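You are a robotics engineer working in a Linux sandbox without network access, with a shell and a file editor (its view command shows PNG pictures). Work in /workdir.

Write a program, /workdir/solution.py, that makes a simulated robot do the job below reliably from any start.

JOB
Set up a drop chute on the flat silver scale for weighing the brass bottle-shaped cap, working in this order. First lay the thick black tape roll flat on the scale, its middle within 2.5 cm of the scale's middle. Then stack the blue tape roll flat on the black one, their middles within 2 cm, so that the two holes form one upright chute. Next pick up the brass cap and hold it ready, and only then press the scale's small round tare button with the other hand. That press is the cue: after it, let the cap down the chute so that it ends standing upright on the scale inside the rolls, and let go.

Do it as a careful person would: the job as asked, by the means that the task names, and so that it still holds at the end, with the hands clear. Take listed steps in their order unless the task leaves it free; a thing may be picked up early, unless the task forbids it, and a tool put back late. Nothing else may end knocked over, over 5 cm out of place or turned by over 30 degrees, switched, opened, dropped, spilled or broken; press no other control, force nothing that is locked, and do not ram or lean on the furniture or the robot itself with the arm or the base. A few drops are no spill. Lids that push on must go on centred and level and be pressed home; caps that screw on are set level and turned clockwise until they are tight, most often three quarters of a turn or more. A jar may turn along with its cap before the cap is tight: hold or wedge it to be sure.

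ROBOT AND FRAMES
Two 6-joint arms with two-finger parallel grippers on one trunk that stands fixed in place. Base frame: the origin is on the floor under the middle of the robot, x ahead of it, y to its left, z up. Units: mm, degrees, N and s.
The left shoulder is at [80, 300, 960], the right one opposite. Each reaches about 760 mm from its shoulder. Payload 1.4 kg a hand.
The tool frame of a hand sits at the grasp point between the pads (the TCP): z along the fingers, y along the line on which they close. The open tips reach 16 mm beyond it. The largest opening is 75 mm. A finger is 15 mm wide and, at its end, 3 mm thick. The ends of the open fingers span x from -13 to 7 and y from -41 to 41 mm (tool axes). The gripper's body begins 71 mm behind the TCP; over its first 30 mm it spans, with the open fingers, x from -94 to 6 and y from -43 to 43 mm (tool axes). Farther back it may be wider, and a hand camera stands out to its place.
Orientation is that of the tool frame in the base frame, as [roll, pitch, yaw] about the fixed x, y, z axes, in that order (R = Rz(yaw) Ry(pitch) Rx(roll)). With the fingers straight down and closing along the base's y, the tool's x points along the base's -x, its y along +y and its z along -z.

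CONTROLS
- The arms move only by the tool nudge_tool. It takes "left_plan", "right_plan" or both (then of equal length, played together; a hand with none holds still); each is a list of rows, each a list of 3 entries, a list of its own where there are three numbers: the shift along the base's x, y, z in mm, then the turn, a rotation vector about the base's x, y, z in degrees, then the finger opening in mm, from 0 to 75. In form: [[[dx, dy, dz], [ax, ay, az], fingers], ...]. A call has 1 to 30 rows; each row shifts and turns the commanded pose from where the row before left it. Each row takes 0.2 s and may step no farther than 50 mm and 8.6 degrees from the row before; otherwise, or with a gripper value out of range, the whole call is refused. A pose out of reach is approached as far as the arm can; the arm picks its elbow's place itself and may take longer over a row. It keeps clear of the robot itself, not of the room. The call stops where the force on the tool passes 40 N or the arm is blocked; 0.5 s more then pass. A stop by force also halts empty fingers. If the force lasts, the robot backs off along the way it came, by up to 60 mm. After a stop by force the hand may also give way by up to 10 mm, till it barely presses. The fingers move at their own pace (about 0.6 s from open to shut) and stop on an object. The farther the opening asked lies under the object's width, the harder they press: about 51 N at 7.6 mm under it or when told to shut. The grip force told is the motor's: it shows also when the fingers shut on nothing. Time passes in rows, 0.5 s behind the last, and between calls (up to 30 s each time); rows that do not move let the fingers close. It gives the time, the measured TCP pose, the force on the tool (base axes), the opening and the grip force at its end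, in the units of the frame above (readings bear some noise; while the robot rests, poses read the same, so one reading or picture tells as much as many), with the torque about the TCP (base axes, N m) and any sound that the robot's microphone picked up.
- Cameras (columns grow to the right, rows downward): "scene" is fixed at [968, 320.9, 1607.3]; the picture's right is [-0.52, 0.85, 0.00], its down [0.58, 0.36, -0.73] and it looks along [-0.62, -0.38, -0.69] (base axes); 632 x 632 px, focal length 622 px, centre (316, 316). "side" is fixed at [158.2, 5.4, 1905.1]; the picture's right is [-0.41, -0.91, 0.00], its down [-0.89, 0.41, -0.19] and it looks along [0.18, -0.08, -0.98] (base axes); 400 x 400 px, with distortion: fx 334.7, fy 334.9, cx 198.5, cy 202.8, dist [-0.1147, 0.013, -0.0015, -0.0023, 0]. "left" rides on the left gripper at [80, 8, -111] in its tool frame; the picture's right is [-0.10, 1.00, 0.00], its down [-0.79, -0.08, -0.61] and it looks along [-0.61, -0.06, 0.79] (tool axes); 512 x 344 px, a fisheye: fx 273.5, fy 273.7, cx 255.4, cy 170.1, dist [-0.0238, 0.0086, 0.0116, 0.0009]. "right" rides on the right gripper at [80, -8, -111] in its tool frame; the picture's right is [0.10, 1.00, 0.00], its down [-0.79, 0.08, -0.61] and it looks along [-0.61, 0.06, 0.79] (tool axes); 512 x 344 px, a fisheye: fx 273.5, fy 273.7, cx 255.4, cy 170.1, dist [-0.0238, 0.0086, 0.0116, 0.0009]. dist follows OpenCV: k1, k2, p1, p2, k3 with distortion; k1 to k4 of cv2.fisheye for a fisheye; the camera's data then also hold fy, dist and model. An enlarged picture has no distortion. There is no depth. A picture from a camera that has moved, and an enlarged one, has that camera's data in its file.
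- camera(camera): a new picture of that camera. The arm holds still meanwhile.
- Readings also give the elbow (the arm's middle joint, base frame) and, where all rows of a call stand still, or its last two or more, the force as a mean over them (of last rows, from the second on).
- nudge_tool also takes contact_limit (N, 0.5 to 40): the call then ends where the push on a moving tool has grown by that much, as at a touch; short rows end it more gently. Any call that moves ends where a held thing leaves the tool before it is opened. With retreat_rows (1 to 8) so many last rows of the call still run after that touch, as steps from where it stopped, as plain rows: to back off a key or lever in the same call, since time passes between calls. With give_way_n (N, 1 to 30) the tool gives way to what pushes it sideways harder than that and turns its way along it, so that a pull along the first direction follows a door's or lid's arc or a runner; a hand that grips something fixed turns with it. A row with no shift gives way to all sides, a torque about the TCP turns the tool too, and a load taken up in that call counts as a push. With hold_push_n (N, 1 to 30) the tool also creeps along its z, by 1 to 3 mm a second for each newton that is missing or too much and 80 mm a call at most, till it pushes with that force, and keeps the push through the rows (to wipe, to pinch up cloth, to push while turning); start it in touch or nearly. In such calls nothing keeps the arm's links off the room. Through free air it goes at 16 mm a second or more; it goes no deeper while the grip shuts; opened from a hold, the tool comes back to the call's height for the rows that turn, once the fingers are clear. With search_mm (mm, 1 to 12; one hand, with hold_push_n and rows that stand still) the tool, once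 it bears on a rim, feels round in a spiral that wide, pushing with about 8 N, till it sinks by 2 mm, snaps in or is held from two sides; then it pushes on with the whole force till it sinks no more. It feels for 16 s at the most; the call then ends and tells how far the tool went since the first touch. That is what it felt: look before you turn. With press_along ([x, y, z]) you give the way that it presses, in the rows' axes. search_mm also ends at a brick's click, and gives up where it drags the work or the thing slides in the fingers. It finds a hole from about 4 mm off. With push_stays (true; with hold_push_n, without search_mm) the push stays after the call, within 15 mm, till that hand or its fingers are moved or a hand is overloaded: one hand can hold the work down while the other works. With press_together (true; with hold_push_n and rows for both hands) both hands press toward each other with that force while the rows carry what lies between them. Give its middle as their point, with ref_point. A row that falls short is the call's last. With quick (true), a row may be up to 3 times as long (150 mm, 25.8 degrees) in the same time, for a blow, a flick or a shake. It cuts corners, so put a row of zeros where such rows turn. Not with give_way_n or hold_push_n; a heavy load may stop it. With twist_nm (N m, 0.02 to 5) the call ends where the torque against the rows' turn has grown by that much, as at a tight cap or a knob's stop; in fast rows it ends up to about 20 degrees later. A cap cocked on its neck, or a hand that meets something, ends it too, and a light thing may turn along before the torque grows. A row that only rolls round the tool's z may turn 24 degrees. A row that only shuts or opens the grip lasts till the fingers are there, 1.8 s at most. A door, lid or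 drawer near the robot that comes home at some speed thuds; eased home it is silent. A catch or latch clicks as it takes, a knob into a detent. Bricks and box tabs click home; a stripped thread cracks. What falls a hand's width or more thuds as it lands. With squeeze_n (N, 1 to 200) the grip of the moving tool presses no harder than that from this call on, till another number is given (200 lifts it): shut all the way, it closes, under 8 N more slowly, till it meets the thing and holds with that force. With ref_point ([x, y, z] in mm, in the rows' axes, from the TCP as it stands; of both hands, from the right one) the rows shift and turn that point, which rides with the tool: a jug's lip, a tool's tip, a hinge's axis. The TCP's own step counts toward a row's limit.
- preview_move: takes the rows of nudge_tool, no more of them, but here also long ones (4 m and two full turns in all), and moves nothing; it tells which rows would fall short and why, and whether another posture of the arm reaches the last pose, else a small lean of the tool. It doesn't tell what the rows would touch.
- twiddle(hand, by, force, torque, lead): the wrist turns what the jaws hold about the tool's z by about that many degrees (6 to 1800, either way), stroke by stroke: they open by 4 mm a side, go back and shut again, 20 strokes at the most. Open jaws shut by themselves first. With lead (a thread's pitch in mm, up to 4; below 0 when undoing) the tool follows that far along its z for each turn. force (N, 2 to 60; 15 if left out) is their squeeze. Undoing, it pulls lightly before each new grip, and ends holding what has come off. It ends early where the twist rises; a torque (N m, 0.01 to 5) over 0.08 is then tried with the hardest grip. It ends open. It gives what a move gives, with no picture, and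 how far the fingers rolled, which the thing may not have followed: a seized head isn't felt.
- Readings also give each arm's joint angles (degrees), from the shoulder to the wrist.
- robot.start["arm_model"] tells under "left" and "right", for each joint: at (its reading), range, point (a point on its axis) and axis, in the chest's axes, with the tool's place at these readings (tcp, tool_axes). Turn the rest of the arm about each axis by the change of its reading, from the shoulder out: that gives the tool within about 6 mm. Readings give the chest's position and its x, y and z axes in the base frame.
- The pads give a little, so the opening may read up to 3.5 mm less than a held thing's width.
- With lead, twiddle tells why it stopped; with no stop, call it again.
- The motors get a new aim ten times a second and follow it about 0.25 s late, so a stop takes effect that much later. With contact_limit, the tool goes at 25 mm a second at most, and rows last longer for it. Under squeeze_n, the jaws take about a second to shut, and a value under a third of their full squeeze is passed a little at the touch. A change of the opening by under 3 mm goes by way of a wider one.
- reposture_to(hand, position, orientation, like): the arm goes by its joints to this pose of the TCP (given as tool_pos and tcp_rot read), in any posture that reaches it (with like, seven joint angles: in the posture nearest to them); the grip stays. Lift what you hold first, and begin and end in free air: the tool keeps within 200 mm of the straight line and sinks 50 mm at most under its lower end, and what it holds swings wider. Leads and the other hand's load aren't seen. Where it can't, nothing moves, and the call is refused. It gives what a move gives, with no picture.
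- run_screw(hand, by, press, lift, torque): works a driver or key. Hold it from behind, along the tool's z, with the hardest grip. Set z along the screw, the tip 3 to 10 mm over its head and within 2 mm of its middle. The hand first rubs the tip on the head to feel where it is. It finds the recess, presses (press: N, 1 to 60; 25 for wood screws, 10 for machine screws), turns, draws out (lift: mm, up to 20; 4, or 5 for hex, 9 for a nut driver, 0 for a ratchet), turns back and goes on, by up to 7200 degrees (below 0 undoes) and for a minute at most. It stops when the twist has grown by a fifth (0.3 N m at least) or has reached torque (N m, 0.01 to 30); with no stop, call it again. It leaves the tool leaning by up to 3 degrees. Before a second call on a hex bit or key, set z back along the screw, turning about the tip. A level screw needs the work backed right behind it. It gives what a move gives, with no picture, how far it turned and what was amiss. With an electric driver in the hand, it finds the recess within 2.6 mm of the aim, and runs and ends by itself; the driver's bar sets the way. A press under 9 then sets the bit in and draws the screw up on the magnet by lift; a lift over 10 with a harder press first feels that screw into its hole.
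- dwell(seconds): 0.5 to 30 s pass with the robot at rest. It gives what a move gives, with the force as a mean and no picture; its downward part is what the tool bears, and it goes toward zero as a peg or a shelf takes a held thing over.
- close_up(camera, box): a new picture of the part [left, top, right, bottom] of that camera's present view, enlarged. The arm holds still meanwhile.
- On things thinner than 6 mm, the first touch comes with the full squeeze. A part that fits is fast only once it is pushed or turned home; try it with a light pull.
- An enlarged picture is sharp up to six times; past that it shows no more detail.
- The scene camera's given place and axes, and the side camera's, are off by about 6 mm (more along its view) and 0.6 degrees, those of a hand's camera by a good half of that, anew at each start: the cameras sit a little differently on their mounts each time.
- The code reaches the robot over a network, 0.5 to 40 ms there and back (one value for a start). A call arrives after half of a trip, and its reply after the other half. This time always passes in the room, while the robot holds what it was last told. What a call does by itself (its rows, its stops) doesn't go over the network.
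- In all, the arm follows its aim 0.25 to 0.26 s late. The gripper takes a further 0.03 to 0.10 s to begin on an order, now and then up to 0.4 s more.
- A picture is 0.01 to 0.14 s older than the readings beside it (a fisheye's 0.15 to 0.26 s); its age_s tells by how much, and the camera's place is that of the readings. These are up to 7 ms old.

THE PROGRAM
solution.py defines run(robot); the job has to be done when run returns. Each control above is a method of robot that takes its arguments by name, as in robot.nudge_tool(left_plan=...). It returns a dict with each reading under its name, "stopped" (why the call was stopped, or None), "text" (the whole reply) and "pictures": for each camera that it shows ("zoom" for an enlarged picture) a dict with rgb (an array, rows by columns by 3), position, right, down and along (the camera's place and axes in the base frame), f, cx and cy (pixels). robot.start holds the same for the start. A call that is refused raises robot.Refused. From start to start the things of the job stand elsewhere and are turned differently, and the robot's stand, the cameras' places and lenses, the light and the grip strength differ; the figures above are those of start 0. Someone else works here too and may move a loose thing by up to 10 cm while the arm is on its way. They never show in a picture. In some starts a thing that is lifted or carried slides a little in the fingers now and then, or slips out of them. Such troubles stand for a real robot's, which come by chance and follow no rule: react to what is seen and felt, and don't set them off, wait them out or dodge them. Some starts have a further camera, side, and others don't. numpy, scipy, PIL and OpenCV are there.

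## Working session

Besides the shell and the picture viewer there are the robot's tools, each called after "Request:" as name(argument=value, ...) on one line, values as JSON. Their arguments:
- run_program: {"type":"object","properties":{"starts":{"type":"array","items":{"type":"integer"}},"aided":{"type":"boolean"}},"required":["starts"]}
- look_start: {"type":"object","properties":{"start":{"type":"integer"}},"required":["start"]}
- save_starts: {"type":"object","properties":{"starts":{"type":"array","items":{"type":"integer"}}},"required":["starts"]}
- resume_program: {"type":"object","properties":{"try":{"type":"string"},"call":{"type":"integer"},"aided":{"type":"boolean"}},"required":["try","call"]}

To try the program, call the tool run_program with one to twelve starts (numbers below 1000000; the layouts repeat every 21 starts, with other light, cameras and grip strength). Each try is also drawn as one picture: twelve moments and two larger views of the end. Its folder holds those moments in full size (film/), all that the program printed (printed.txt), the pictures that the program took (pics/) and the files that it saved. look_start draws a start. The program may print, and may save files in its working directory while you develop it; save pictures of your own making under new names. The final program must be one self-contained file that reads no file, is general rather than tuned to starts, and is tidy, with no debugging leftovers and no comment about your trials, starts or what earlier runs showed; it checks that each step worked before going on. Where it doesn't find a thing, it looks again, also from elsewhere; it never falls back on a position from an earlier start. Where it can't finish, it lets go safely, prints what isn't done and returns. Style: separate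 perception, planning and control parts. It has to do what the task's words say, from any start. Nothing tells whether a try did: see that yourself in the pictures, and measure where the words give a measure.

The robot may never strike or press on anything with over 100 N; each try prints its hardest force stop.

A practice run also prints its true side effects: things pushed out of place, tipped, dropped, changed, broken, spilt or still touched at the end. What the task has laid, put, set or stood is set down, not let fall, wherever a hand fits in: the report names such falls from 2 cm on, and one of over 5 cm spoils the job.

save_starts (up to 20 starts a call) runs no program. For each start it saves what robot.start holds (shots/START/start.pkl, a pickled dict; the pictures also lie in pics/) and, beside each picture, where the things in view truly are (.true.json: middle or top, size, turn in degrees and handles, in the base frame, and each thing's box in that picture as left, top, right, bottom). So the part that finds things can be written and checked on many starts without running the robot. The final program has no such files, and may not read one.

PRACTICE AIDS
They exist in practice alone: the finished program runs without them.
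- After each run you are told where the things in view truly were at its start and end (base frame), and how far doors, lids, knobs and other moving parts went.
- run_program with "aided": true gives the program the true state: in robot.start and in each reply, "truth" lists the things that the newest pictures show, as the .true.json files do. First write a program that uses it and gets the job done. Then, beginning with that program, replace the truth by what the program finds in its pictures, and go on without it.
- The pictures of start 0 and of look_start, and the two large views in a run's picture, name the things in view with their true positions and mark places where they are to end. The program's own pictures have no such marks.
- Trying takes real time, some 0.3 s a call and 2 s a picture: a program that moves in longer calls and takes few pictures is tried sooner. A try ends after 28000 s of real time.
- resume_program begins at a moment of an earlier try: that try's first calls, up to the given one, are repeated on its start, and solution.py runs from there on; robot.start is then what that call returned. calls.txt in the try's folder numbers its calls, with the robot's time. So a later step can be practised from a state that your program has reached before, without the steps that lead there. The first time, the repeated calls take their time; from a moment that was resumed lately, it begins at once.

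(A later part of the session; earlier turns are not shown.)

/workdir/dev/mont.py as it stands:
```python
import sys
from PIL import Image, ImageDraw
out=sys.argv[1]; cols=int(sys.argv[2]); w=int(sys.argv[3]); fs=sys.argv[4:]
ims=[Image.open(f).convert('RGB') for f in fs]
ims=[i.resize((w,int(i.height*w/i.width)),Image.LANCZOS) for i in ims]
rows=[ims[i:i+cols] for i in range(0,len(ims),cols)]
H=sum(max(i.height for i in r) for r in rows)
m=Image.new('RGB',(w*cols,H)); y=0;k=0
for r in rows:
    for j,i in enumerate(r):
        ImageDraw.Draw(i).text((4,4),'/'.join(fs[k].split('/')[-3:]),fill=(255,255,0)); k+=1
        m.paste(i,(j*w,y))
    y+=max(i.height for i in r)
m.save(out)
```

View /workdir/dev/v.png

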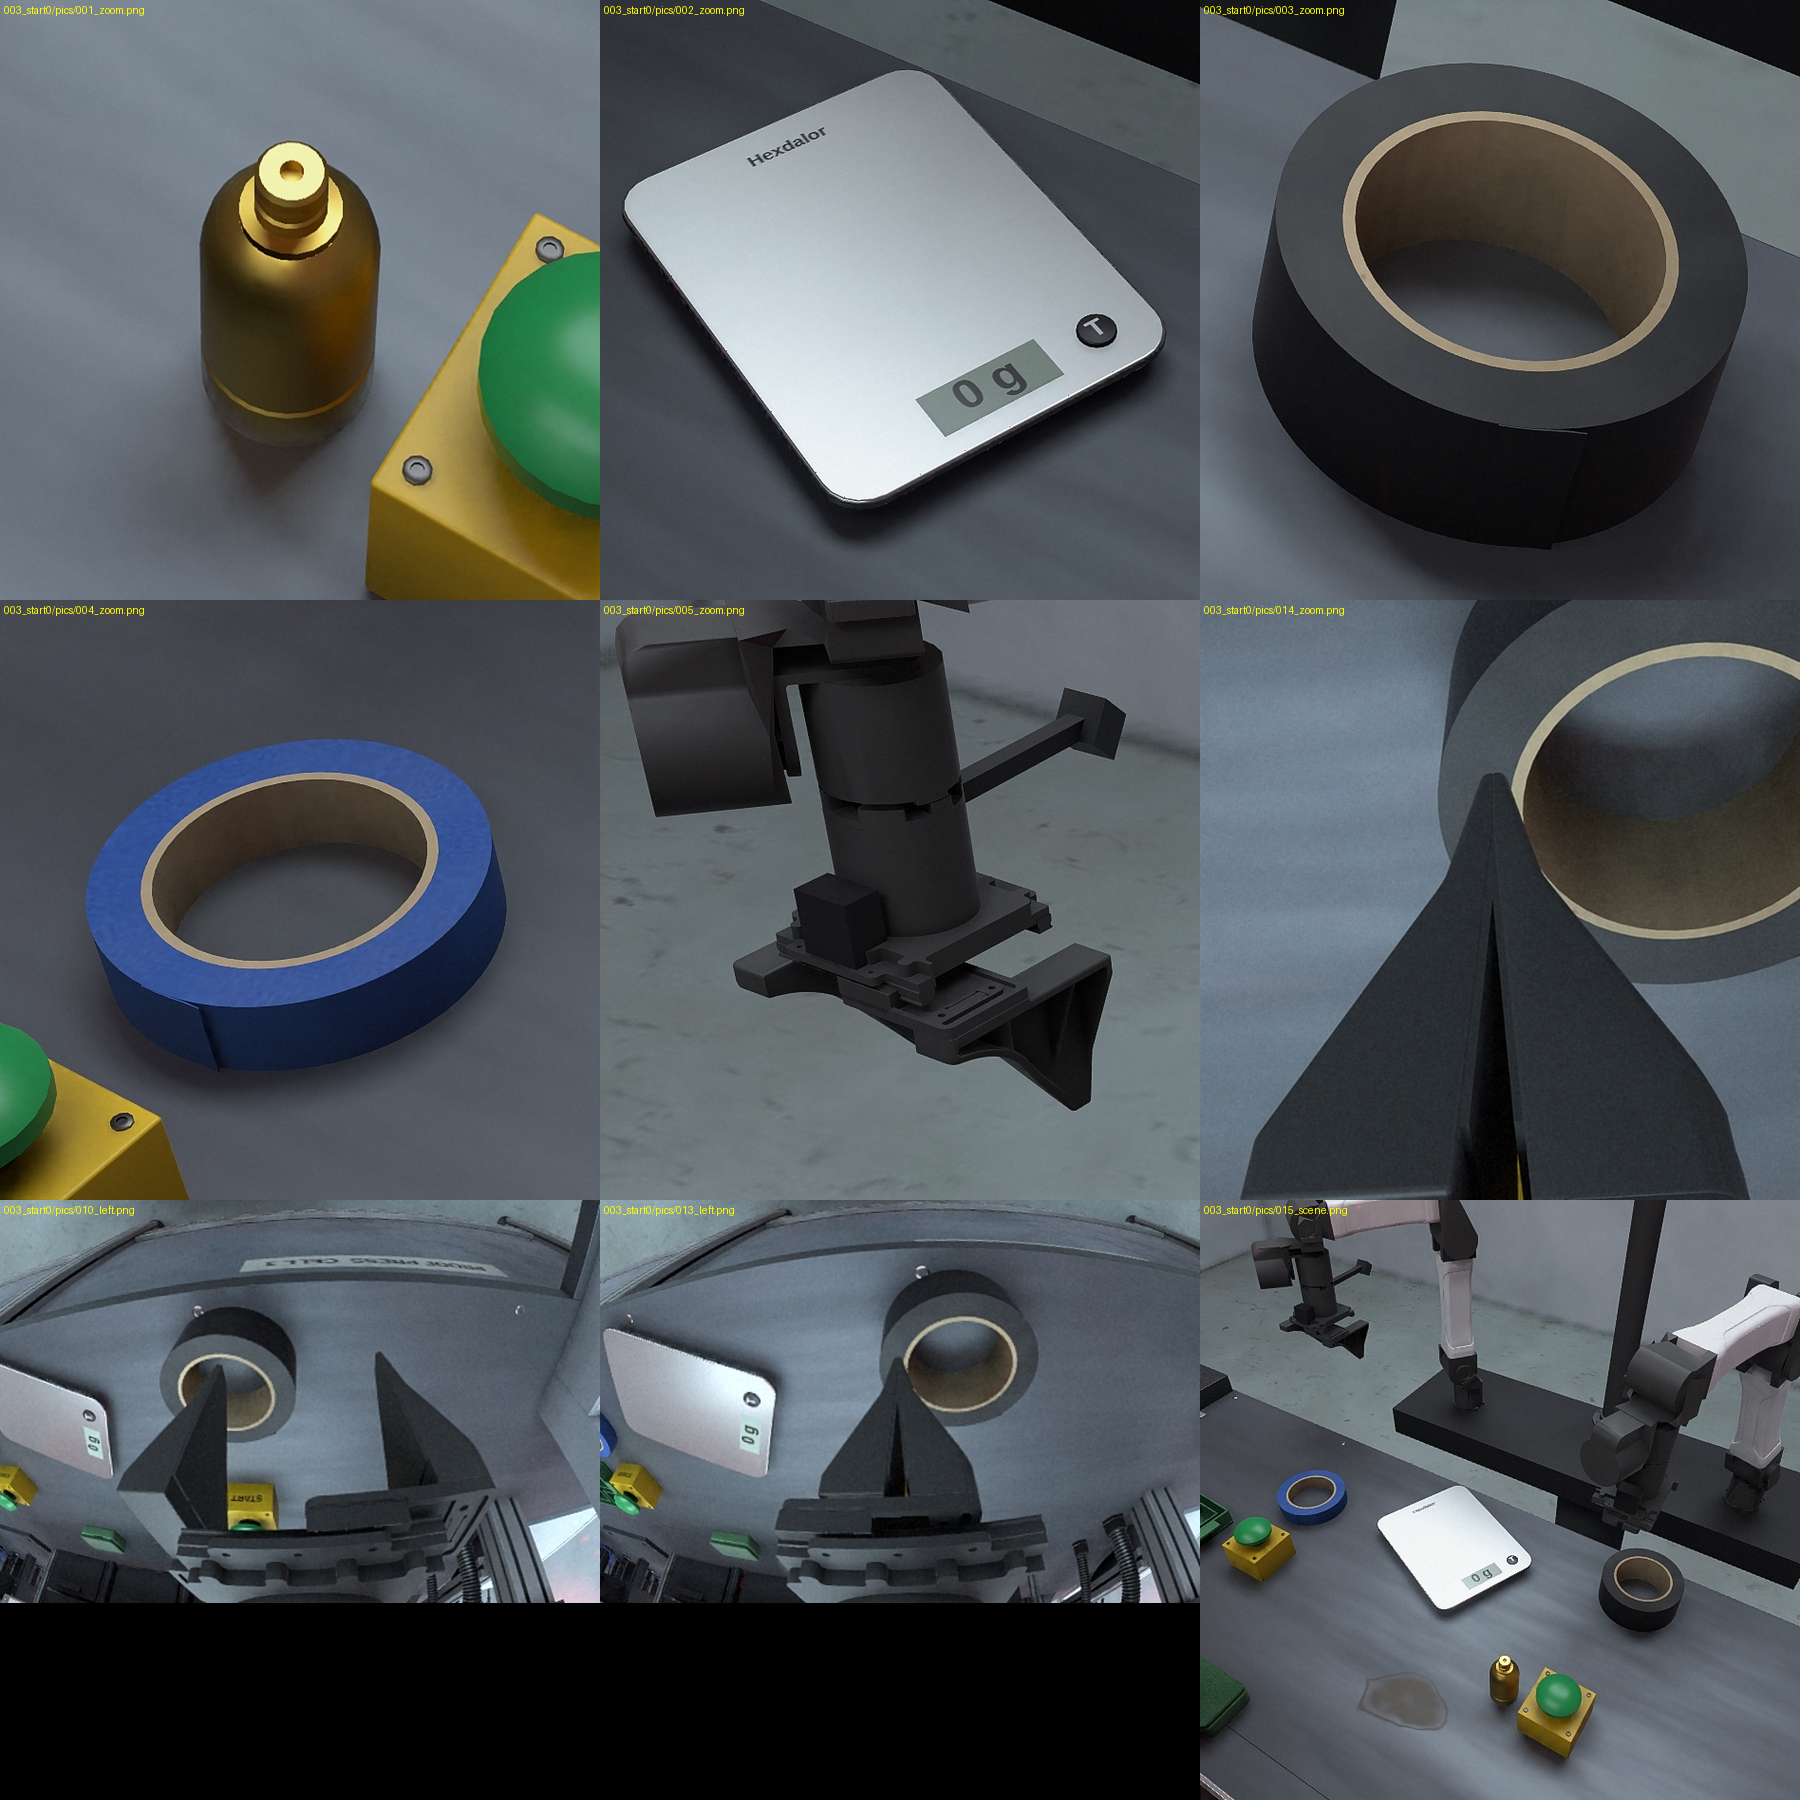

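```bash
cd /workdir; cat > dev/lib.py <<'E'
import numpy as np, pickle, json, cv2, glob
from scipy.spatial.transform import Rotation as Rot
from scipy.optimize import least_squares
from PIL import Image
def start(s): return pickle.load(open(f'/workdir/shots/{s}/start.pkl','rb'))
def truth(s):
    T={}
    for f in glob.glob(f'/workdir/shots/{s}/pics/*.true.json'):
        for t in json.load(open(f))['things']: T[t['name']]=t
    return T
def load(path):
    p=json.load(open(path.replace('.png','.json'))); p['rgb']=np.array(Image.open(path).convert('RGB')); return p
class Kin:
    def __init__(s,m,chest):
        idx=[0,1,3,4,5,6]
        s.at=np.array(m['at'])[idx]; s.rng=np.array(m['range'])[idx]
        s.pt=np.array(m['point'])[idx]+chest; s.ax=np.array(m['axis'])[idx]; s.ax/=np.linalg.norm(s.ax,axis=1)[:,None]
        s.tcp=np.array(m['tcp'])+chest; s.R0=Rot.from_matrix(np.array(m['tool_axes']).T).as_matrix()
    def fk(s,q):
        R=np.eye(3); t=np.zeros(3); P=[];A=[]
        for i in range(6):
            P.append(R@s.pt[i]+t); A.append(R@s.ax[i])
            Ri=Rot.from_rotvec(s.ax[i]*np.radians(q[i]-s.at[i])).as_matrix()
            t=t+R@(s.pt[i]-Ri@s.pt[i]); R=R@Ri
        return R@s.tcp+t,R@s.R0,np.array(P),np.array(A)
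    def ik(s,p,R,q0=None):
        q=(s.at if q0 is None else q0).copy()
        for it in range(60):
            pp,RR,P,A=s.fk(q)
            e=np.r_[p-pp,200*Rot.from_matrix(R@RR.T).as_rotvec()]
            if np.linalg.norm(e)<0.05: break
            J=np.r_[np.cross(A,pp-P).T,200*A.T]
            d=np.degrees(np.linalg.solve(J.T@J+25*np.eye(6),J.T@e))
            d*=min(1,20/np.abs(d).max()); q=q+d
        return q,np.linalg.norm(e)
E
cat > dev/reach.py <<'E'
import sys; sys.path.insert(0,'dev')
from lib import *
d=start(1); k=Kin(d['arm_model']['left'],np.array([0,0,960.]))
print(d['arm_model']['left'])
D=np.diag([-1.,1,-1])
for tilt in [0,10,20,30,45]:
    print('tilt',tilt,'(q4, q3) at radius')
    for z in [1150,1100,1060,1020,980,940,910]:
        o=''
        for r in [250,300,400,500,550,600,650,700,750]:
            R=Rot.from_euler('y',-tilt,degrees=True).as_matrix()@D
            q,e=k.ik(np.array([60+r,300,z]),R)
            ok=e<1 and (q>=k.rng[:,0]).all() and (q<=k.rng[:,1]).all()
            o+=f' {r}:'+(f'({q[3]:3.0f},{q[2]:3.0f})' if ok else '   ---   ')
        print(z,o)
print()
for s in range(21):
    T=truth(s); o=f'{s:2d}'
    for n in ['duct tape','masking tape','parts scale','brass master cap','parts scale tare button']:
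        c=np.array(T[n]['centre'][:2]); o+=f' | {n[:4]} L{np.linalg.norm(c-[60,300]):4.0f} R{np.linalg.norm(c-[60,-300]):4.0f}'
    print(o)
E
python3 dev/reach.py
```

```text
{'at': [0.29, 7.93, 0.0, 118.26, 53.64, 90.08, -0.3], 'range': [[-148.0, 173.0], [-88.0, 118.0], [0.0, 0.0], [2.0, 175.0], [-88.0, 88.0], [2.0, 178.0], [-118.0, 118.0]], 'point': [[60.0, 300.0, -40.9], [80.0, 299.9, 0.0], [80.0, 299.9, 0.0], [116.4, 299.7, 261.5], [349.6, 298.5, 165.2], [389.3, 298.3, 91.3], [349.9, 298.6, 55.9]], 'axis': [[0.0, 0.0, -1.0], [0.005, 1.0, 0.0], [0.0, 0.0, 0.0], [0.005, 1.0, 0.0], [0.005, 1.0, 0.0], [1.0, -0.005, 0.0029], [-0.0029, -0.0013, 1.0]], 'slides': [False, False, False, False, False, False, False], 'tcp': [306.3, 299.2, -75.2], 'tool_axes': [[-0.9999, 0.0103, -0.0029], [0.0103, 0.9999, 0.0013], [0.0029, 0.0013, -1.0]]}
tilt 0 (q4, q3) at radius
1150  250:   ---    300:   ---    400:   ---    500:   ---    550:   ---    600:   ---    650:   ---    700:   ---    750:   ---   
1100  250:   ---    300:   ---    400:   ---    500:   ---    550:   ---    600:   ---    650:   ---    700:   ---    750:   ---   
1060  250:   ---    300:   ---    400:   ---    500:   ---    550:   ---    600:   ---    650:   ---    700:   ---    750:   ---   
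1020  250:( 85, 90) 300:( 87, 76) 400:   ---    500:   ---    550:   ---    600:   ---    650:   ---    700:   ---    750:   ---   
980  250:( 76,100) 300:( 78, 87) 400:   ---    500:   ---    550:   ---    600:   ---    650:   ---    700:   ---    750:   ---   
940  250:( 67,108) 300:( 69, 95) 400:( 81, 58) 500:   ---    550:   ---    600:   ---    650:   ---    700:   ---    750:   ---   
910  250:( 60,113) 300:( 62,100) 400:( 74, 65) 500:   ---    550:   ---    600:   ---    650:   ---    700:   ---    750:   ---   
tilt 10 (q4, q3) at radius
1150  250:   ---    300:   ---    400:   ---    500:   ---    550:   ---    600:   ---    650:   ---    700:   ---    750:   ---   
1100  250:   ---    300:   ---    400:   ---    500:   ---    550:   ---    600:   ---    650:   ---    700:   ---    750:   ---   
1060  250:( 85, 87) 300:( 86, 75) 400:   ---    500:   ---    550:   ---    600:   ---    650:   ---    700:   ---    750:   ---   
1020  250:( 76, 98) 300:( 76, 87) 400:( 85, 52) 500:   ---    550:   ---    600:   ---    650:   ---    700:   ---    750:   ---   
980  250:( 66,108) 300:( 67, 97) 400:( 74, 66) 500:   ---    550:   ---    600:   ---    650:   ---    700:   ---    750:   ---   
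940  250:( 57,117) 300:( 58,105) 400:( 65, 76) 500:   ---    550:   ---    600:   ---    650:   ---    700:   ---    750:   ---   
910  250:( 50,122) 300:( 51,111) 400:( 58, 82) 500:   ---    550:   ---    600:   ---    650:   ---    700:   ---    750:   ---   
tilt 20 (q4, q3) at radius
1150  250:   ---    300:   ---    400:   ---    500:   ---    550:   ---    600:   ---    650:   ---    700:   ---    750:   ---   
1100  250:( 84, 83) 300:( 84, 73) 400:   ---    500:   ---    550:   ---    600:   ---    650:   ---    700:   ---    750:   ---   
1060  250:( 75, 96) 300:( 74, 86) 400:( 80, 56) 500:   ---    550:   ---    600:   ---    650:   ---    700:   ---    750:   ---   
1020  250:( 66,107) 300:( 65, 98) 400:( 69, 71) 500:   ---    550:   ---    600:   ---    650:   ---    700:   ---    750:   ---   
980  250:( 57,117) 300:( 56,107) 400:( 59, 82) 500:( 78, 31) 550:   ---    600:   ---    650:   ---    700:   ---    750:   ---   
940  250:( 48,125) 300:( 46,116) 400:( 50, 91) 500:( 65, 49) 550:   ---    600:   ---    650:   ---    700:   ---    750:   ---   
910  250:( 41,131) 300:( 39,121) 400:( 43, 96) 500:( 57, 58) 550:   ---    600:   ---    650:   ---    700:   ---    750:   ---   
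tilt 30 (q4, q3) at radius
1150  250:( 86, 75) 300:( 84, 66) 400:   ---    500:   ---    550:   ---    600:   ---    650:   ---    700:   ---    750:   ---   
1100  250:( 74, 93) 300:( 72, 85) 400:( 74, 60) 500:   ---    550:   ---    600:   ---    650:   ---    700:   ---    750:   ---   
1060  250:( 65,105) 300:( 62, 97) 400:( 63, 75) 500:( 86, 14) 550:   ---    600:   ---    650:   ---    700:   ---    750:   ---   
1020  250:( 57,116) 300:( 53,108) 400:( 53, 86) 500:( 64, 49) 550:   ---    600:   ---    650:   ---    700:   ---    750:   ---   
980  250:( 48,125) 300:( 44,117) 400:( 44, 96) 500:( 53, 63) 550:( 69, 27) 600:   ---    650:   ---    700:   ---    750:   ---   
940  250:( 39,134) 300:( 35,126) 400:( 35,104) 500:( 44, 72) 550:( 54, 47) 600:   ---    650:   ---    700:   ---    750:   ---   
910  250:( 31,140) 300:( 28,131) 400:( 28,109) 500:( 38, 78) 550:( 47, 55) 600:   ---    650:   ---    700:   ---    750:   ---   
tilt 45 (q4, q3) at radius
1150  250:( 68, 92) 300:( 64, 87) 400:( 62, 68) 500:   ---    550:   ---    600:   ---    650:   ---    700:   ---    750:   ---   
1100  250:( 58,108) 300:( 53,103) 400:( 49, 86) 500:( 55, 56) 550:   ---    600:   ---    650:   ---    700:   ---    750:   ---   
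1060  250:( 50,119) 300:( 45,114) 400:( 40, 97) 500:( 44, 70) 550:( 51, 48) 600:   ---    650:   ---    700:   ---    750:   ---   
1020  250:( 42,129) 300:( 36,124) 400:( 31,107) 500:( 34, 81) 550:( 40, 63) 600:( 55, 27) 650:   ---    700:   ---    750:   ---   
980  250:( 34,139) 300:( 27,133) 400:( 21,115) 500:( 25, 90) 550:( 30, 73) 600:( 40, 48) 650:   ---    700:   ---    750:   ---   
940  250:( 25,148) 300:( 17,141) 400:( 12,122) 500:( 16, 97) 550:( 22, 81) 600:( 30, 59) 650:   ---    700:   ---    750:   ---   
910  250:( 16,154) 300:(  9,147) 400:(  5,127) 500:( 10,101) 550:( 16, 85) 600:( 24, 65) 650:( 43, 25) 700:   ---    750:   ---   

 0 | duct L 353 R 627 | mask L 767 R 441 | part L 544 R 467 | bras L 600 R 720 | part L 471 R 515
 1 | duct L 499 R 707 | mask L 655 R 485 | part L 534 R 566 | bras L 633 R 753 | part L 496 R 464
 2 | duct L 416 R 608 | mask L 754 R 456 | part L 608 R 500 | bras L 619 R 734 | part L 601 R 403
 3 | duct L 485 R 880 | mask L 611 R 439 | part L 465 R 597 | bras L 473 R 762 | part L 391 R 634
 4 | duct L 369 R 668 | mask L 717 R 453 | part L 585 R 531 | bras L 589 R 692 | part L 557 R 430
 5 | duct L 404 R 626 | mask L 634 R 386 | part L 525 R 539 | bras L 661 R 760 | part L 496 R 437
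 6 | duct L 410 R 856 | mask L 555 R 363 | part L 379 R 605 | bras L 552 R 913 | part L 472 R 598
 7 | duct L 499 R 756 | mask L 721 R 507 | part L 571 R 634 | bras L 650 R 902 | part L 498 R 658
 8 | duct L 483 R 754 | mask L 747 R 398 | part L 572 R 554 | bras L 670 R 727 | part L 673 R 594
 9 | duct L 461 R 819 | mask L 640 R 549 | part L 508 R 651 | bras L 605 R 901 | part L 412 R 637
10 | duct L 464 R 624 | mask L 734 R 453 | part L 640 R 544 | bras L 579 R 718 | part L 639 R 453
11 | duct L 387 R 634 | mask L 757 R 467 | part L 580 R 495 | bras L 685 R 817 | part L 520 R 398
12 | duct L 422 R 791 | mask L 616 R 528 | part L 476 R 596 | bras L 624 R 794 | part L 392 R 619
13 | duct L 481 R 832 | mask L 661 R 473 | part L 440 R 485 | bras L 657 R 779 | part L 344 R 511
14 | duct L 485 R 697 | mask L 799 R 451 | part L 625 R 525 | bras L 581 R 626 | part L 589 R 423
15 | duct L 530 R 567 | mask L 896 R 517 | part L 659 R 443 | bras L 674 R 640 | part L 657 R 351
16 | duct L 559 R 742 | mask L 751 R 394 | part L 566 R 477 | bras L 685 R 679 | part L 489 R 394
17 | duct L 326 R 622 | mask L 759 R 443 | part L 510 R 496 | bras L 672 R 711 | part L 491 R 394
18 | duct L 495 R 779 | mask L 736 R 411 | part L 571 R 622 | bras L 715 R 874 | part L 627 R 577
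19 | duct L 378 R 831 | mask L 507 R 437 | part L 447 R 628 | bras L 527 R 845 | part L 390 R 530
20 | duct L 392 R 607 | mask L 688 R 448 | part L 537 R 474 | bras L 625 R 709 | part L 515 R 372
```

```bash
cd /workdir; cat > dev/base.py <<'E'
import numpy as np, pickle, time
from scipy.spatial.transform import Rotation as Rot
class Kin:
    def __init__(s,m,chest):
        idx=[0,1,3,4,5,6]
        s.at=np.array(m['at'])[idx]; s.rng=np.array(m['range'])[idx]
        s.pt=np.array(m['point'])[idx]+chest; s.ax=np.array(m['axis'])[idx]; s.ax/=np.linalg.norm(s.ax,axis=1)[:,None]
        s.tcp=np.array(m['tcp'])+chest; s.R0=Rot.from_matrix(np.array(m['tool_axes']).T).as_matrix()
    def fk(s,q):
        R=np.eye(3); t=np.zeros(3); P=[];A=[]
        for i in range(6):
            P.append(R@s.pt[i]+t); A.append(R@s.ax[i])
            Ri=Rot.from_rotvec(s.ax[i]*np.radians(q[i]-s.at[i])).as_matrix()
            t=t+R@(s.pt[i]-Ri@s.pt[i]); R=R@Ri
        return R@s.tcp+t,R@s.R0,np.array(P),np.array(A)
    def ik(s,p,R,q0=None):
        q=(s.at if q0 is None else q0).copy()
        for it in range(60):
            pp,RR,P,A=s.fk(q)
            e=np.r_[p-pp,200*Rot.from_matrix(R@RR.T).as_rotvec()]
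            if np.linalg.norm(e)<0.05: break
            J=np.r_[np.cross(A,pp-P).T,200*A.T]
            d=np.degrees(np.linalg.solve(J.T@J+25*np.eye(6),J.T@e))
            d*=min(1,20/np.abs(d).max()); q=q+d
        return q,np.linalg.norm(e)
def att(az,tilt,roll=0):
    return Rot.from_euler('z',az,degrees=True).as_matrix()@Rot.from_euler('y',-tilt,degrees=True).as_matrix()@np.diag([-1.,1,-1])@Rot.from_euler('z',roll,degrees=True).as_matrix()
LOG=[]
class Arm:
    def __init__(s,robot,side):
        s.r=robot;s.side=side;s.last=robot.start;s.k=Kin(robot.start['arm_model'][side],np.array(robot.start['chest position']))
        s.cp,s.cR=s.pose(); s.w=75
    def pose(s): return np.array(s.last[s.side+'_tool_pos']),Rot.from_euler('xyz',s.last[s.side+'_tcp_rot'],degrees=True).as_matrix()
    def q(s): return np.array(s.last[s.side+'_joint angles'])[[0,1,3,4,5,6]]
    def go(s,p,R,w=None,step=30,joint=True,**kw):
        if w is not None: s.w=w
        p=np.array(p,float)
        q0,_=s.k.ik(s.cp,s.cR,s.q()); q1,e=s.k.ik(p,R,q0)
        if e>1 or (q1<s.k.rng[:,0]).any() or (q1>s.k.rng[:,1]).any(): print('unreachable',p,q1,e); return False
        n=int(max(np.linalg.norm(p-s.cp)/step,np.abs(q1-q0).max()/4.5,np.degrees(Rot.from_matrix(R@s.cR.T).magnitude())/5))+1
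        rows=[];pp,RR=s.cp,s.cR
        for i in range(1,n+1):
            if joint: a,B=s.k.fk(q0+(q1-q0)*i/n)[:2]
            else: a=s.cp+(p-s.cp)*i/n; B=Rot.from_rotvec(Rot.from_matrix(R@s.cR.T).as_rotvec()*i/n).as_matrix()@s.cR
            rows.append([(a-pp).tolist(),Rot.from_matrix(B@RR.T).as_rotvec(degrees=True).tolist(),s.w]); pp,RR=a,B
        for i in range(0,n,30):
            s.last=s.r.nudge_tool(**{s.side+'_plan':rows[i:i+30]},**kw)
        s.cp,s.cR=p,R
        a,B=s.pose(); f=s.k.fk(s.q())
        print(s.side,'go',p.round(0),'err',(a-p).round(1),Rot.from_matrix(B@R.T).as_rotvec(degrees=True).round(1),'dq',(s.q()-q1).round(1),'fk',(f[0]-a).round(1),'F',s.last[s.side+'_wrist_force'],s.last['stopped'],[k for k in s.last if 'reach' in k],s.last['t'])
        return True
    def snap(s,tag,cam=None,box=None):
        r=s.r.close_up(camera=cam or s.side,box=box) if box is not None else s.r.camera(camera=cam or s.side)
        LOG.append((tag,s.side,{k:v for k,v in s.last.items() if k not in('pictures','text')},list(r['pictures'].values())[0])); return LOG[-1][3]
def proj(c,P):
    d=np.array(P)-c['position']; z=d@c['along']; return np.array([c['cx']+c['f']*(d@c['right'])/z,c['cy']+c['f']*(d@c['down'])/z])
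E
cat dev/base.py > solution.py; cat >> solution.py <<'E'
def run(robot):
    L=Arm(robot,'left'); sc=robot.start['pictures']['scene']
    p=np.array([420,60,1080.]); v=sc['position']-p; az=np.degrees(np.arctan2(v[1],v[0])); el=np.degrees(np.arctan2(v[2],np.hypot(*v[:2])))
    print(az,el)
    L.go([350,280,1090],att(0,40))
    for roll,w in [(0,75),(0,0),(90,0),(90,75),(-90,75)]:
        R=att(az,el,roll)
        if L.go(p,R,w):
            L.last=robot.nudge_tool(left_plan=[[[0,0,0],[0,0,0],w]]*4); print(L.pose()[0])
            u=proj(sc,p+R@[0,0,-70]); L.snap(f'grip{roll}_{w}','scene',[u[0]-110,u[1]-110,u[0]+110,u[1]+110])
            u=proj(sc,p+R@[-10,0,-25]); L.snap(f'tip{roll}_{w}','scene',[u[0]-53,u[1]-53,u[0]+53,u[1]+53])
            L.snap(f'hand{roll}_{w}')
            if roll==0: L.snap(f'handz{roll}_{w}',box=[130,80,400,350] if w else [190,110,380,300])
    pickle.dump(LOG,open('log.pkl','wb'))
E
```

```text
(no output)
```

Request:
run_program(starts=[0])

```text
start 0: the program crashed; ended at 7 s after 7 calls; force stops 0; side effects: none; picture: runs/004_start0/film.png
truly, at the start (base frame, mm): duct tape middle [405.0, 224.0, 924.0], turned 127.0 degrees; parts scale middle [464.0, -65.0, 909.0], turned 155.0 degrees; masking tape middle [500.0, -328.0, 912.0], turned 108.0 degrees; brass master cap middle [636.0, 132.0, 939.0], turned -125.0 degrees; parts scale tare button middle [450.0, 36.0, 919.0], slid to -0.0 (shut 0.0, open 2.0); ring lift switch middle [360.0, 640.0, 987.0], turned to 0.0 degrees (shut 0.0, open 60.0); left start button middle [635.0, 205.0, 962.0], slid to -0.0 (shut 0.0, open 4.0); gauge plunger middle [395.0, -790.0, 1152.0], slid to -0.0 (shut 0.0, open 32.0); right start button middle [635.0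, -305.0, 962.0], slid to -0.0 (shut 0.0, open 4.0); red light switch middle [360.0, 740.0, 987.0], turned to 60.0 degrees (shut 0.0, open 60.0)
truly, at the end (base frame, mm): duct tape middle [405.0, 224.0, 924.0], turned 127.0 degrees; parts scale middle [464.0, -65.0, 909.0], turned 155.0 degrees; masking tape middle [500.0, -328.0, 912.0], turned 108.0 degrees; brass master cap middle [636.0, 132.0, 939.0], turned -125.0 degrees; parts scale tare button middle [450.0, 36.0, 919.0], slid to -0.0 (shut 0.0, open 2.0); left start button middle [635.0, 205.0, 962.0], slid to -0.0 (shut 0.0, open 4.0); gauge plunger middle [395.0, -790.0, 1152.0], slid to -0.0 (shut 0.0, open 32.0); right start button middle [635.0, -305.0, 962.0], slid to -0.0 (shut 0.0, open 4.0)
truly, parts that move: parts scale tare button slides from 0 (shut) to 2 (open) mm: -0 at the start, -0 to -0 on the way, -0 at the end; ring lift switch turns from 0 (shut) to 60 (open) degrees: 0 at the start, 0 to 0 on the way, 0 at the end; left start button slides from 0 (shut) to 4 (open) mm: -0 at the start, -0 to -0 on the way, -0 at the end; gauge plunger slides from 0 (shut) to 32 (open) mm: -0 at the start, -0 to -0 on the way, -0 at the end; right start button slides from 0 (shut) to 4 (open) mm: -0 at the start, -0 to -0 on the way, -0 at the end; red light switch turns from 0 (shut) to 60 (open) degrees: 60 at the start, 60 to 60 on the way, 60 at the end
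25.458880561103967 40.983731096406395
left go [ 350.  280. 1090.] err [-0.6  0.4 -0.4] [ 0.1  0.3 -0.2] dq [-0.1  0.1 -0.2  0.4 -0.1 -0.3] fk [0.1 0.2 0.4] F [3.3, 0.6, 3.6] None [] 2.3
left go [ 420.   60. 1080.] err [-1.6  0.   1.8] [-0.3  0.3 -0.3] dq [-0.1 -0.2 -0.3  0.4 -0.5 -0.2] fk [ 0.2  0.6 -0. ] F [-0.7, 2.5, -1.8] None [] 5.5
[ 418.1   59.5 1081.8]
Traceback (most recent call last):
  File "solution.py", line 69, in run
    if roll==0: L.snap(f'handz{roll}_{w}',box=[130,80,400,350] if w else [190,110,380,300])
                ~~~~~~^^^^^^^^^^^^^^^^^^^^^^^^^^^^^^^^^^^^^^^^^^^^^^^^^^^^^^^^^^^^^^^^^^^^^
  File "solution.py", line 53, in snap
    r=s.r.close_up(camera=cam or s.side,box=box) if box is not None else s.r.camera(camera=cam or s.side)
      ~~~~~~~~~~~~^^^^^^^^^^^^^^^^^^^^^^^^^^^^^^
Refused: 350 is not a number from 0 to 344
```

```bash
cd /workdir; sed -i 's/\[130,80,400,350\] if w/[130,70,400,340] if w/' solution.py
```

```text
(no output)
```

Request:
run_program(starts=[0], aided=true)

```text
start 0: the program ran to its end; ended at 10 s after 13 calls; force stops 0; side effects: none; picture: runs/005_start0/film.png
truly, at the start (base frame, mm): duct tape middle [405.0, 224.0, 924.0], turned 127.0 degrees; parts scale middle [464.0, -65.0, 909.0], turned 155.0 degrees; masking tape middle [500.0, -328.0, 912.0], turned 108.0 degrees; brass master cap middle [636.0, 132.0, 939.0], turned -125.0 degrees; parts scale tare button middle [450.0, 36.0, 919.0], slid to -0.0 (shut 0.0, open 2.0); ring lift switch middle [360.0, 640.0, 987.0], turned to 0.0 degrees (shut 0.0, open 60.0); left start button middle [635.0, 205.0, 962.0], slid to -0.0 (shut 0.0, open 4.0); gauge plunger middle [395.0, -790.0, 1152.0], slid to -0.0 (shut 0.0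, open 32.0); right start button middle [635.0, -305.0, 962.0], slid to -0.0 (shut 0.0, open 4.0); red light switch middle [360.0, 740.0, 987.0], turned to 60.0 degrees (shut 0.0, open 60.0)
truly, at the end (base frame, mm): duct tape middle [405.0, 224.0, 924.0], turned 127.0 degrees; parts scale middle [464.0, -65.0, 909.0], turned 155.0 degrees; masking tape middle [500.0, -328.0, 912.0], turned 108.0 degrees; brass master cap middle [636.0, 132.0, 939.0], turned -125.0 degrees; parts scale tare button middle [450.0, 36.0, 919.0], slid to -0.0 (shut 0.0, open 2.0); left start button middle [635.0, 205.0, 962.0], slid to -0.0 (shut 0.0, open 4.0); gauge plunger middle [395.0, -790.0, 1152.0], slid to -0.0 (shut 0.0, open 32.0); right start button middle [635.0, -305.0, 962.0], slid to -0.0 (shut 0.0, open 4.0)
truly, parts that move: parts scale tare button slides from 0 (shut) to 2 (open) mm: -0 at the start, -0 to -0 on the way, -0 at the end; ring lift switch turns from 0 (shut) to 60 (open) degrees: 0 at the start, 0 to 0 on the way, 0 at the end; left start button slides from 0 (shut) to 4 (open) mm: -0 at the start, -0 to -0 on the way, -0 at the end; gauge plunger slides from 0 (shut) to 32 (open) mm: -0 at the start, -0 to -0 on the way, -0 at the end; right start button slides from 0 (shut) to 4 (open) mm: -0 at the start, -0 to -0 on the way, -0 at the end; red light switch turns from 0 (shut) to 60 (open) degrees: 60 at the start, 60 to 60 on the way, 60 at the end
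25.458880561103967 40.983731096406395
left go [ 350.  280. 1090.] err [-0.5 -0.5 -0.3] [-0.2  0.5 -0.1] dq [-0.   0.2 -0.3  0.6 -0.2  0. ] fk [-0.4  0.1 -0. ] F [4.2, 0.5, 4.2] None [] 2.4
left go [ 420.   60. 1080.] err [-2.2  0.3  1.8] [-0.7  0.1 -0.4] dq [-0.1 -1.1  1.2 -0.6 -0.7 -0.3] fk [-0.2  0.4 -0.2] F [-5.1, 8.3, -7.4] None [] 5.6
[ 418.1   59.8 1082.2]
left go [ 420.   60. 1080.] err [-0.9  0.   1. ] [-0.5 -0.  -0.2] dq [-0.1 -0.6  0.7 -0.6 -0.3 -0.1] fk [0.4 0.4 0.2] F [1.6, -0.1, 1.8] None [] 8.1
[ 419.1   60.  1080.9]
unreachable [ 420.   60. 1080.] [ 49.36298367  40.12347959  36.29491414  90.77034902 129.27013672
 -19.77090141] 0.0007956366356163034
unreachable [ 420.   60. 1080.] [ 49.36298367  40.12347959  36.29491414  90.77034902 129.27013672
 -19.77090141] 0.0007956366356163034
unreachable [ 420.   60. 1080.] [ 45.56001763  13.46539854  76.52822577  74.22985437 128.33038801
 155.49947997] 0.004490774057207405
```

```bash
cd /workdir; P=runs/005_start0/pics; ls $P/*.png; python3 dev/mont.py dev/v.png 4 480 $(ls $P/*.png | grep -v 000_)
```

```text
runs/005_start0/pics/000_left.png
runs/005_start0/pics/000_right.png
runs/005_start0/pics/000_scene.png
runs/005_start0/pics/000_side.png
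runs/005_start0/pics/005_zoom.png
runs/005_start0/pics/006_zoom.png
runs/005_start0/pics/007_left.png
runs/005_start0/pics/008_zoom.png
runs/005_start0/pics/011_zoom.png
runs/005_start0/pics/012_zoom.png
runs/005_start0/pics/013_left.png
runs/005_start0/pics/014_zoom.png
```

View /workdir/dev/v.png

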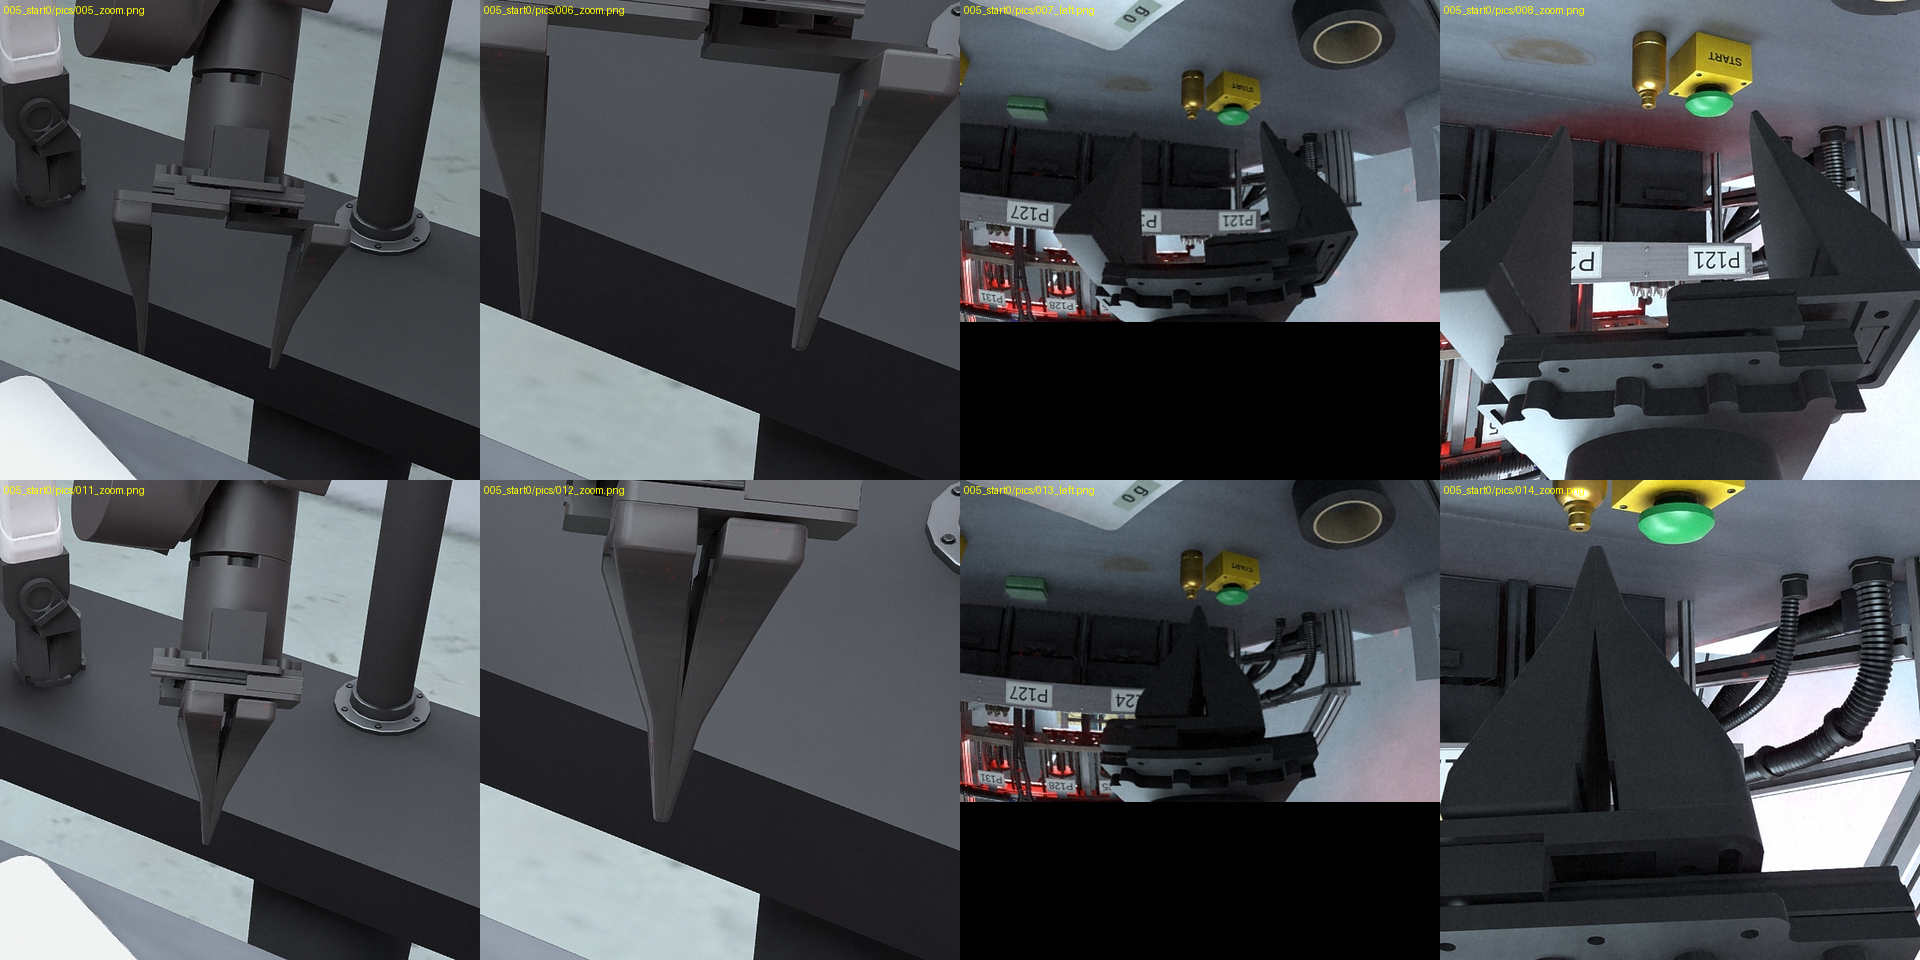

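```bash
cd /workdir; cat >> dev/lib.py <<'E'
def project(c,P):
    d=np.asarray(P,float)-c['position']; x=d@np.array(c['right']); y=d@np.array(c['down']); z=d@np.array(c['along'])
    m=c.get('model'); fy=c.get('fy',c['f'])
    if m=='fisheye':
        k=c['dist']; r=np.hypot(x,y)+1e-9; th=np.arctan2(r,z); t2=th*th
        s=th*(1+t2*(k[0]+t2*(k[1]+t2*(k[2]+t2*k[3]))))/r; a,b=x*s,y*s
    else:
        a,b=x/z,y/z
        if m:
            k1,k2,p1,p2,k3=c['dist']; r2=a*a+b*b; s=1+r2*(k1+r2*(k2+r2*k3))
            a,b=a*s+2*p1*a*b+p2*(r2+2*a*a),b*s+p1*(r2+2*b*b)+2*p2*a*b
    return np.stack([c['cx']+c['f']*a,c['cy']+fy*b],-1)
def warp(c,o,ex,ey,half,res):
    g=np.arange(-half,half+1e-6,res); X,Y=np.meshgrid(g,g)
    uv=project(c,np.array(o)+X[...,None]*np.array(ex)+Y[...,None]*np.array(ey)).astype(np.float32)
    return cv2.remap(c['rgb'],uv[...,0],uv[...,1],cv2.INTER_LINEAR)
def grid(im,half,res,step=10):
    im=im.copy()
    for v in np.arange(-(half//step)*step,half+1,step):
        i=int(round((v+half)/res)); col=(255,0,0) if v==0 else (0,200,255)
        ov=im.copy(); cv2.line(ov,(i,0),(i,im.shape[0]),col,1); cv2.line(ov,(0,i),(im.shape[1],i),col,1); im=cv2.addWeighted(ov,.35,im,.65,0)
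        if v%(2*step)==0:
            cv2.putText(im,str(int(v)),(i+2,12),0,.4,(255,255,0)); cv2.putText(im,str(int(v)),(2,i-2),0,.4,(255,255,0))
    return im
E
cat > dev/dim.py <<'E'
import sys; sys.path.insert(0,'dev')
from lib import *
P='runs/003_start0/pics/'
a=np.radians(155); ex=np.array([np.cos(a),np.sin(a),0]); ey=np.array([-np.sin(a),np.cos(a),0])
A=grid(warp(load(P+'002_zoom.png'),[464,-65,918],ex,ey,130,.25),130,.25)
L=pickle.load(open('runs/005_start0/log.pkl','rb'))
c=L[3][3]; o=np.array([636,132,939.]); v=o-c['position']; v[2]=0; v/=np.linalg.norm(v)
B=grid(warp(c,o,np.cross(v,[0,0,1]),[0,0,-1],65,.125),65,.125)
Image.fromarray(np.hstack([A,B])).save('dev/v.png')
for f,o in [('003',[405,224,948]),('004',[500,-328,925])]:
    im=warp(load(P+f+'_zoom.png'),o,[1,0,0],[0,1,0],80,.2).astype(float)
    m=((im[...,0]>120)&(im[...,0]>im[...,2]+15)); ys,xs=np.nonzero(m)
    r=least_squares(lambda p:np.hypot(xs-p[0],ys-p[1])-p[2],[400,400,200],loss='cauchy',f_scale=5).x; print((r-[400,400,0])*.2)
    pol=cv2.warpPolar(im.astype(np.float32),(400,360),(r[0],r[1]),400,cv2.INTER_LINEAR); pr=np.median(pol,0)
    print([(round(i*.2,1),int(pr[i,0]),int(pr[i,2])) for i in list(range(180,215,2))+list(range(270,300,3))])
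E
python3 dev/dim.py
```

```text
[ -2.3914478  -10.86153437  39.71298998]
[(36.0, 79, 58), (36.4, 79, 59), (36.8, 80, 59), (37.2, 81, 59), (37.6, 80, 57), (38.0, 91, 67), (38.4, 158, 124), (38.8, 162, 125), (39.2, 161, 123), (39.6, 161, 123), (40.0, 161, 122), (40.4, 161, 122), (40.8, 165, 130), (41.2, 121, 100), (41.6, 61, 58), (42.0, 62, 67), (42.4, 62, 69), (42.8, 62, 69), (54.0, 64, 70), (54.6, 64, 70), (55.2, 64, 70), (55.8, 65, 71), (56.4, 64, 71), (57.0, 64, 71), (57.6, 64, 72), (58.2, 81, 96), (58.8, 80, 95), (59.4, 80, 96)]
[  1.58590113 -17.62472535  40.04913331]
[(36.0, 68, 48), (36.4, 69, 48), (36.8, 69, 49), (37.2, 69, 50), (37.6, 70, 50), (38.0, 68, 46), (38.4, 76, 61), (38.8, 154, 122), (39.2, 164, 128), (39.6, 162, 124), (40.0, 162, 123), (40.4, 162, 123), (40.8, 162, 124), (41.2, 163, 134), (41.6, 141, 145), (42.0, 69, 131), (42.4, 58, 142), (42.8, 56, 148), (54.0, 56, 149), (54.6, 55, 149), (55.2, 56, 148), (55.8, 56, 149), (56.4, 60, 145), (57.0, 59, 110), (57.6, 61, 79), (58.2, 65, 76), (58.8, 66, 76), (59.4, 66, 76)]
```

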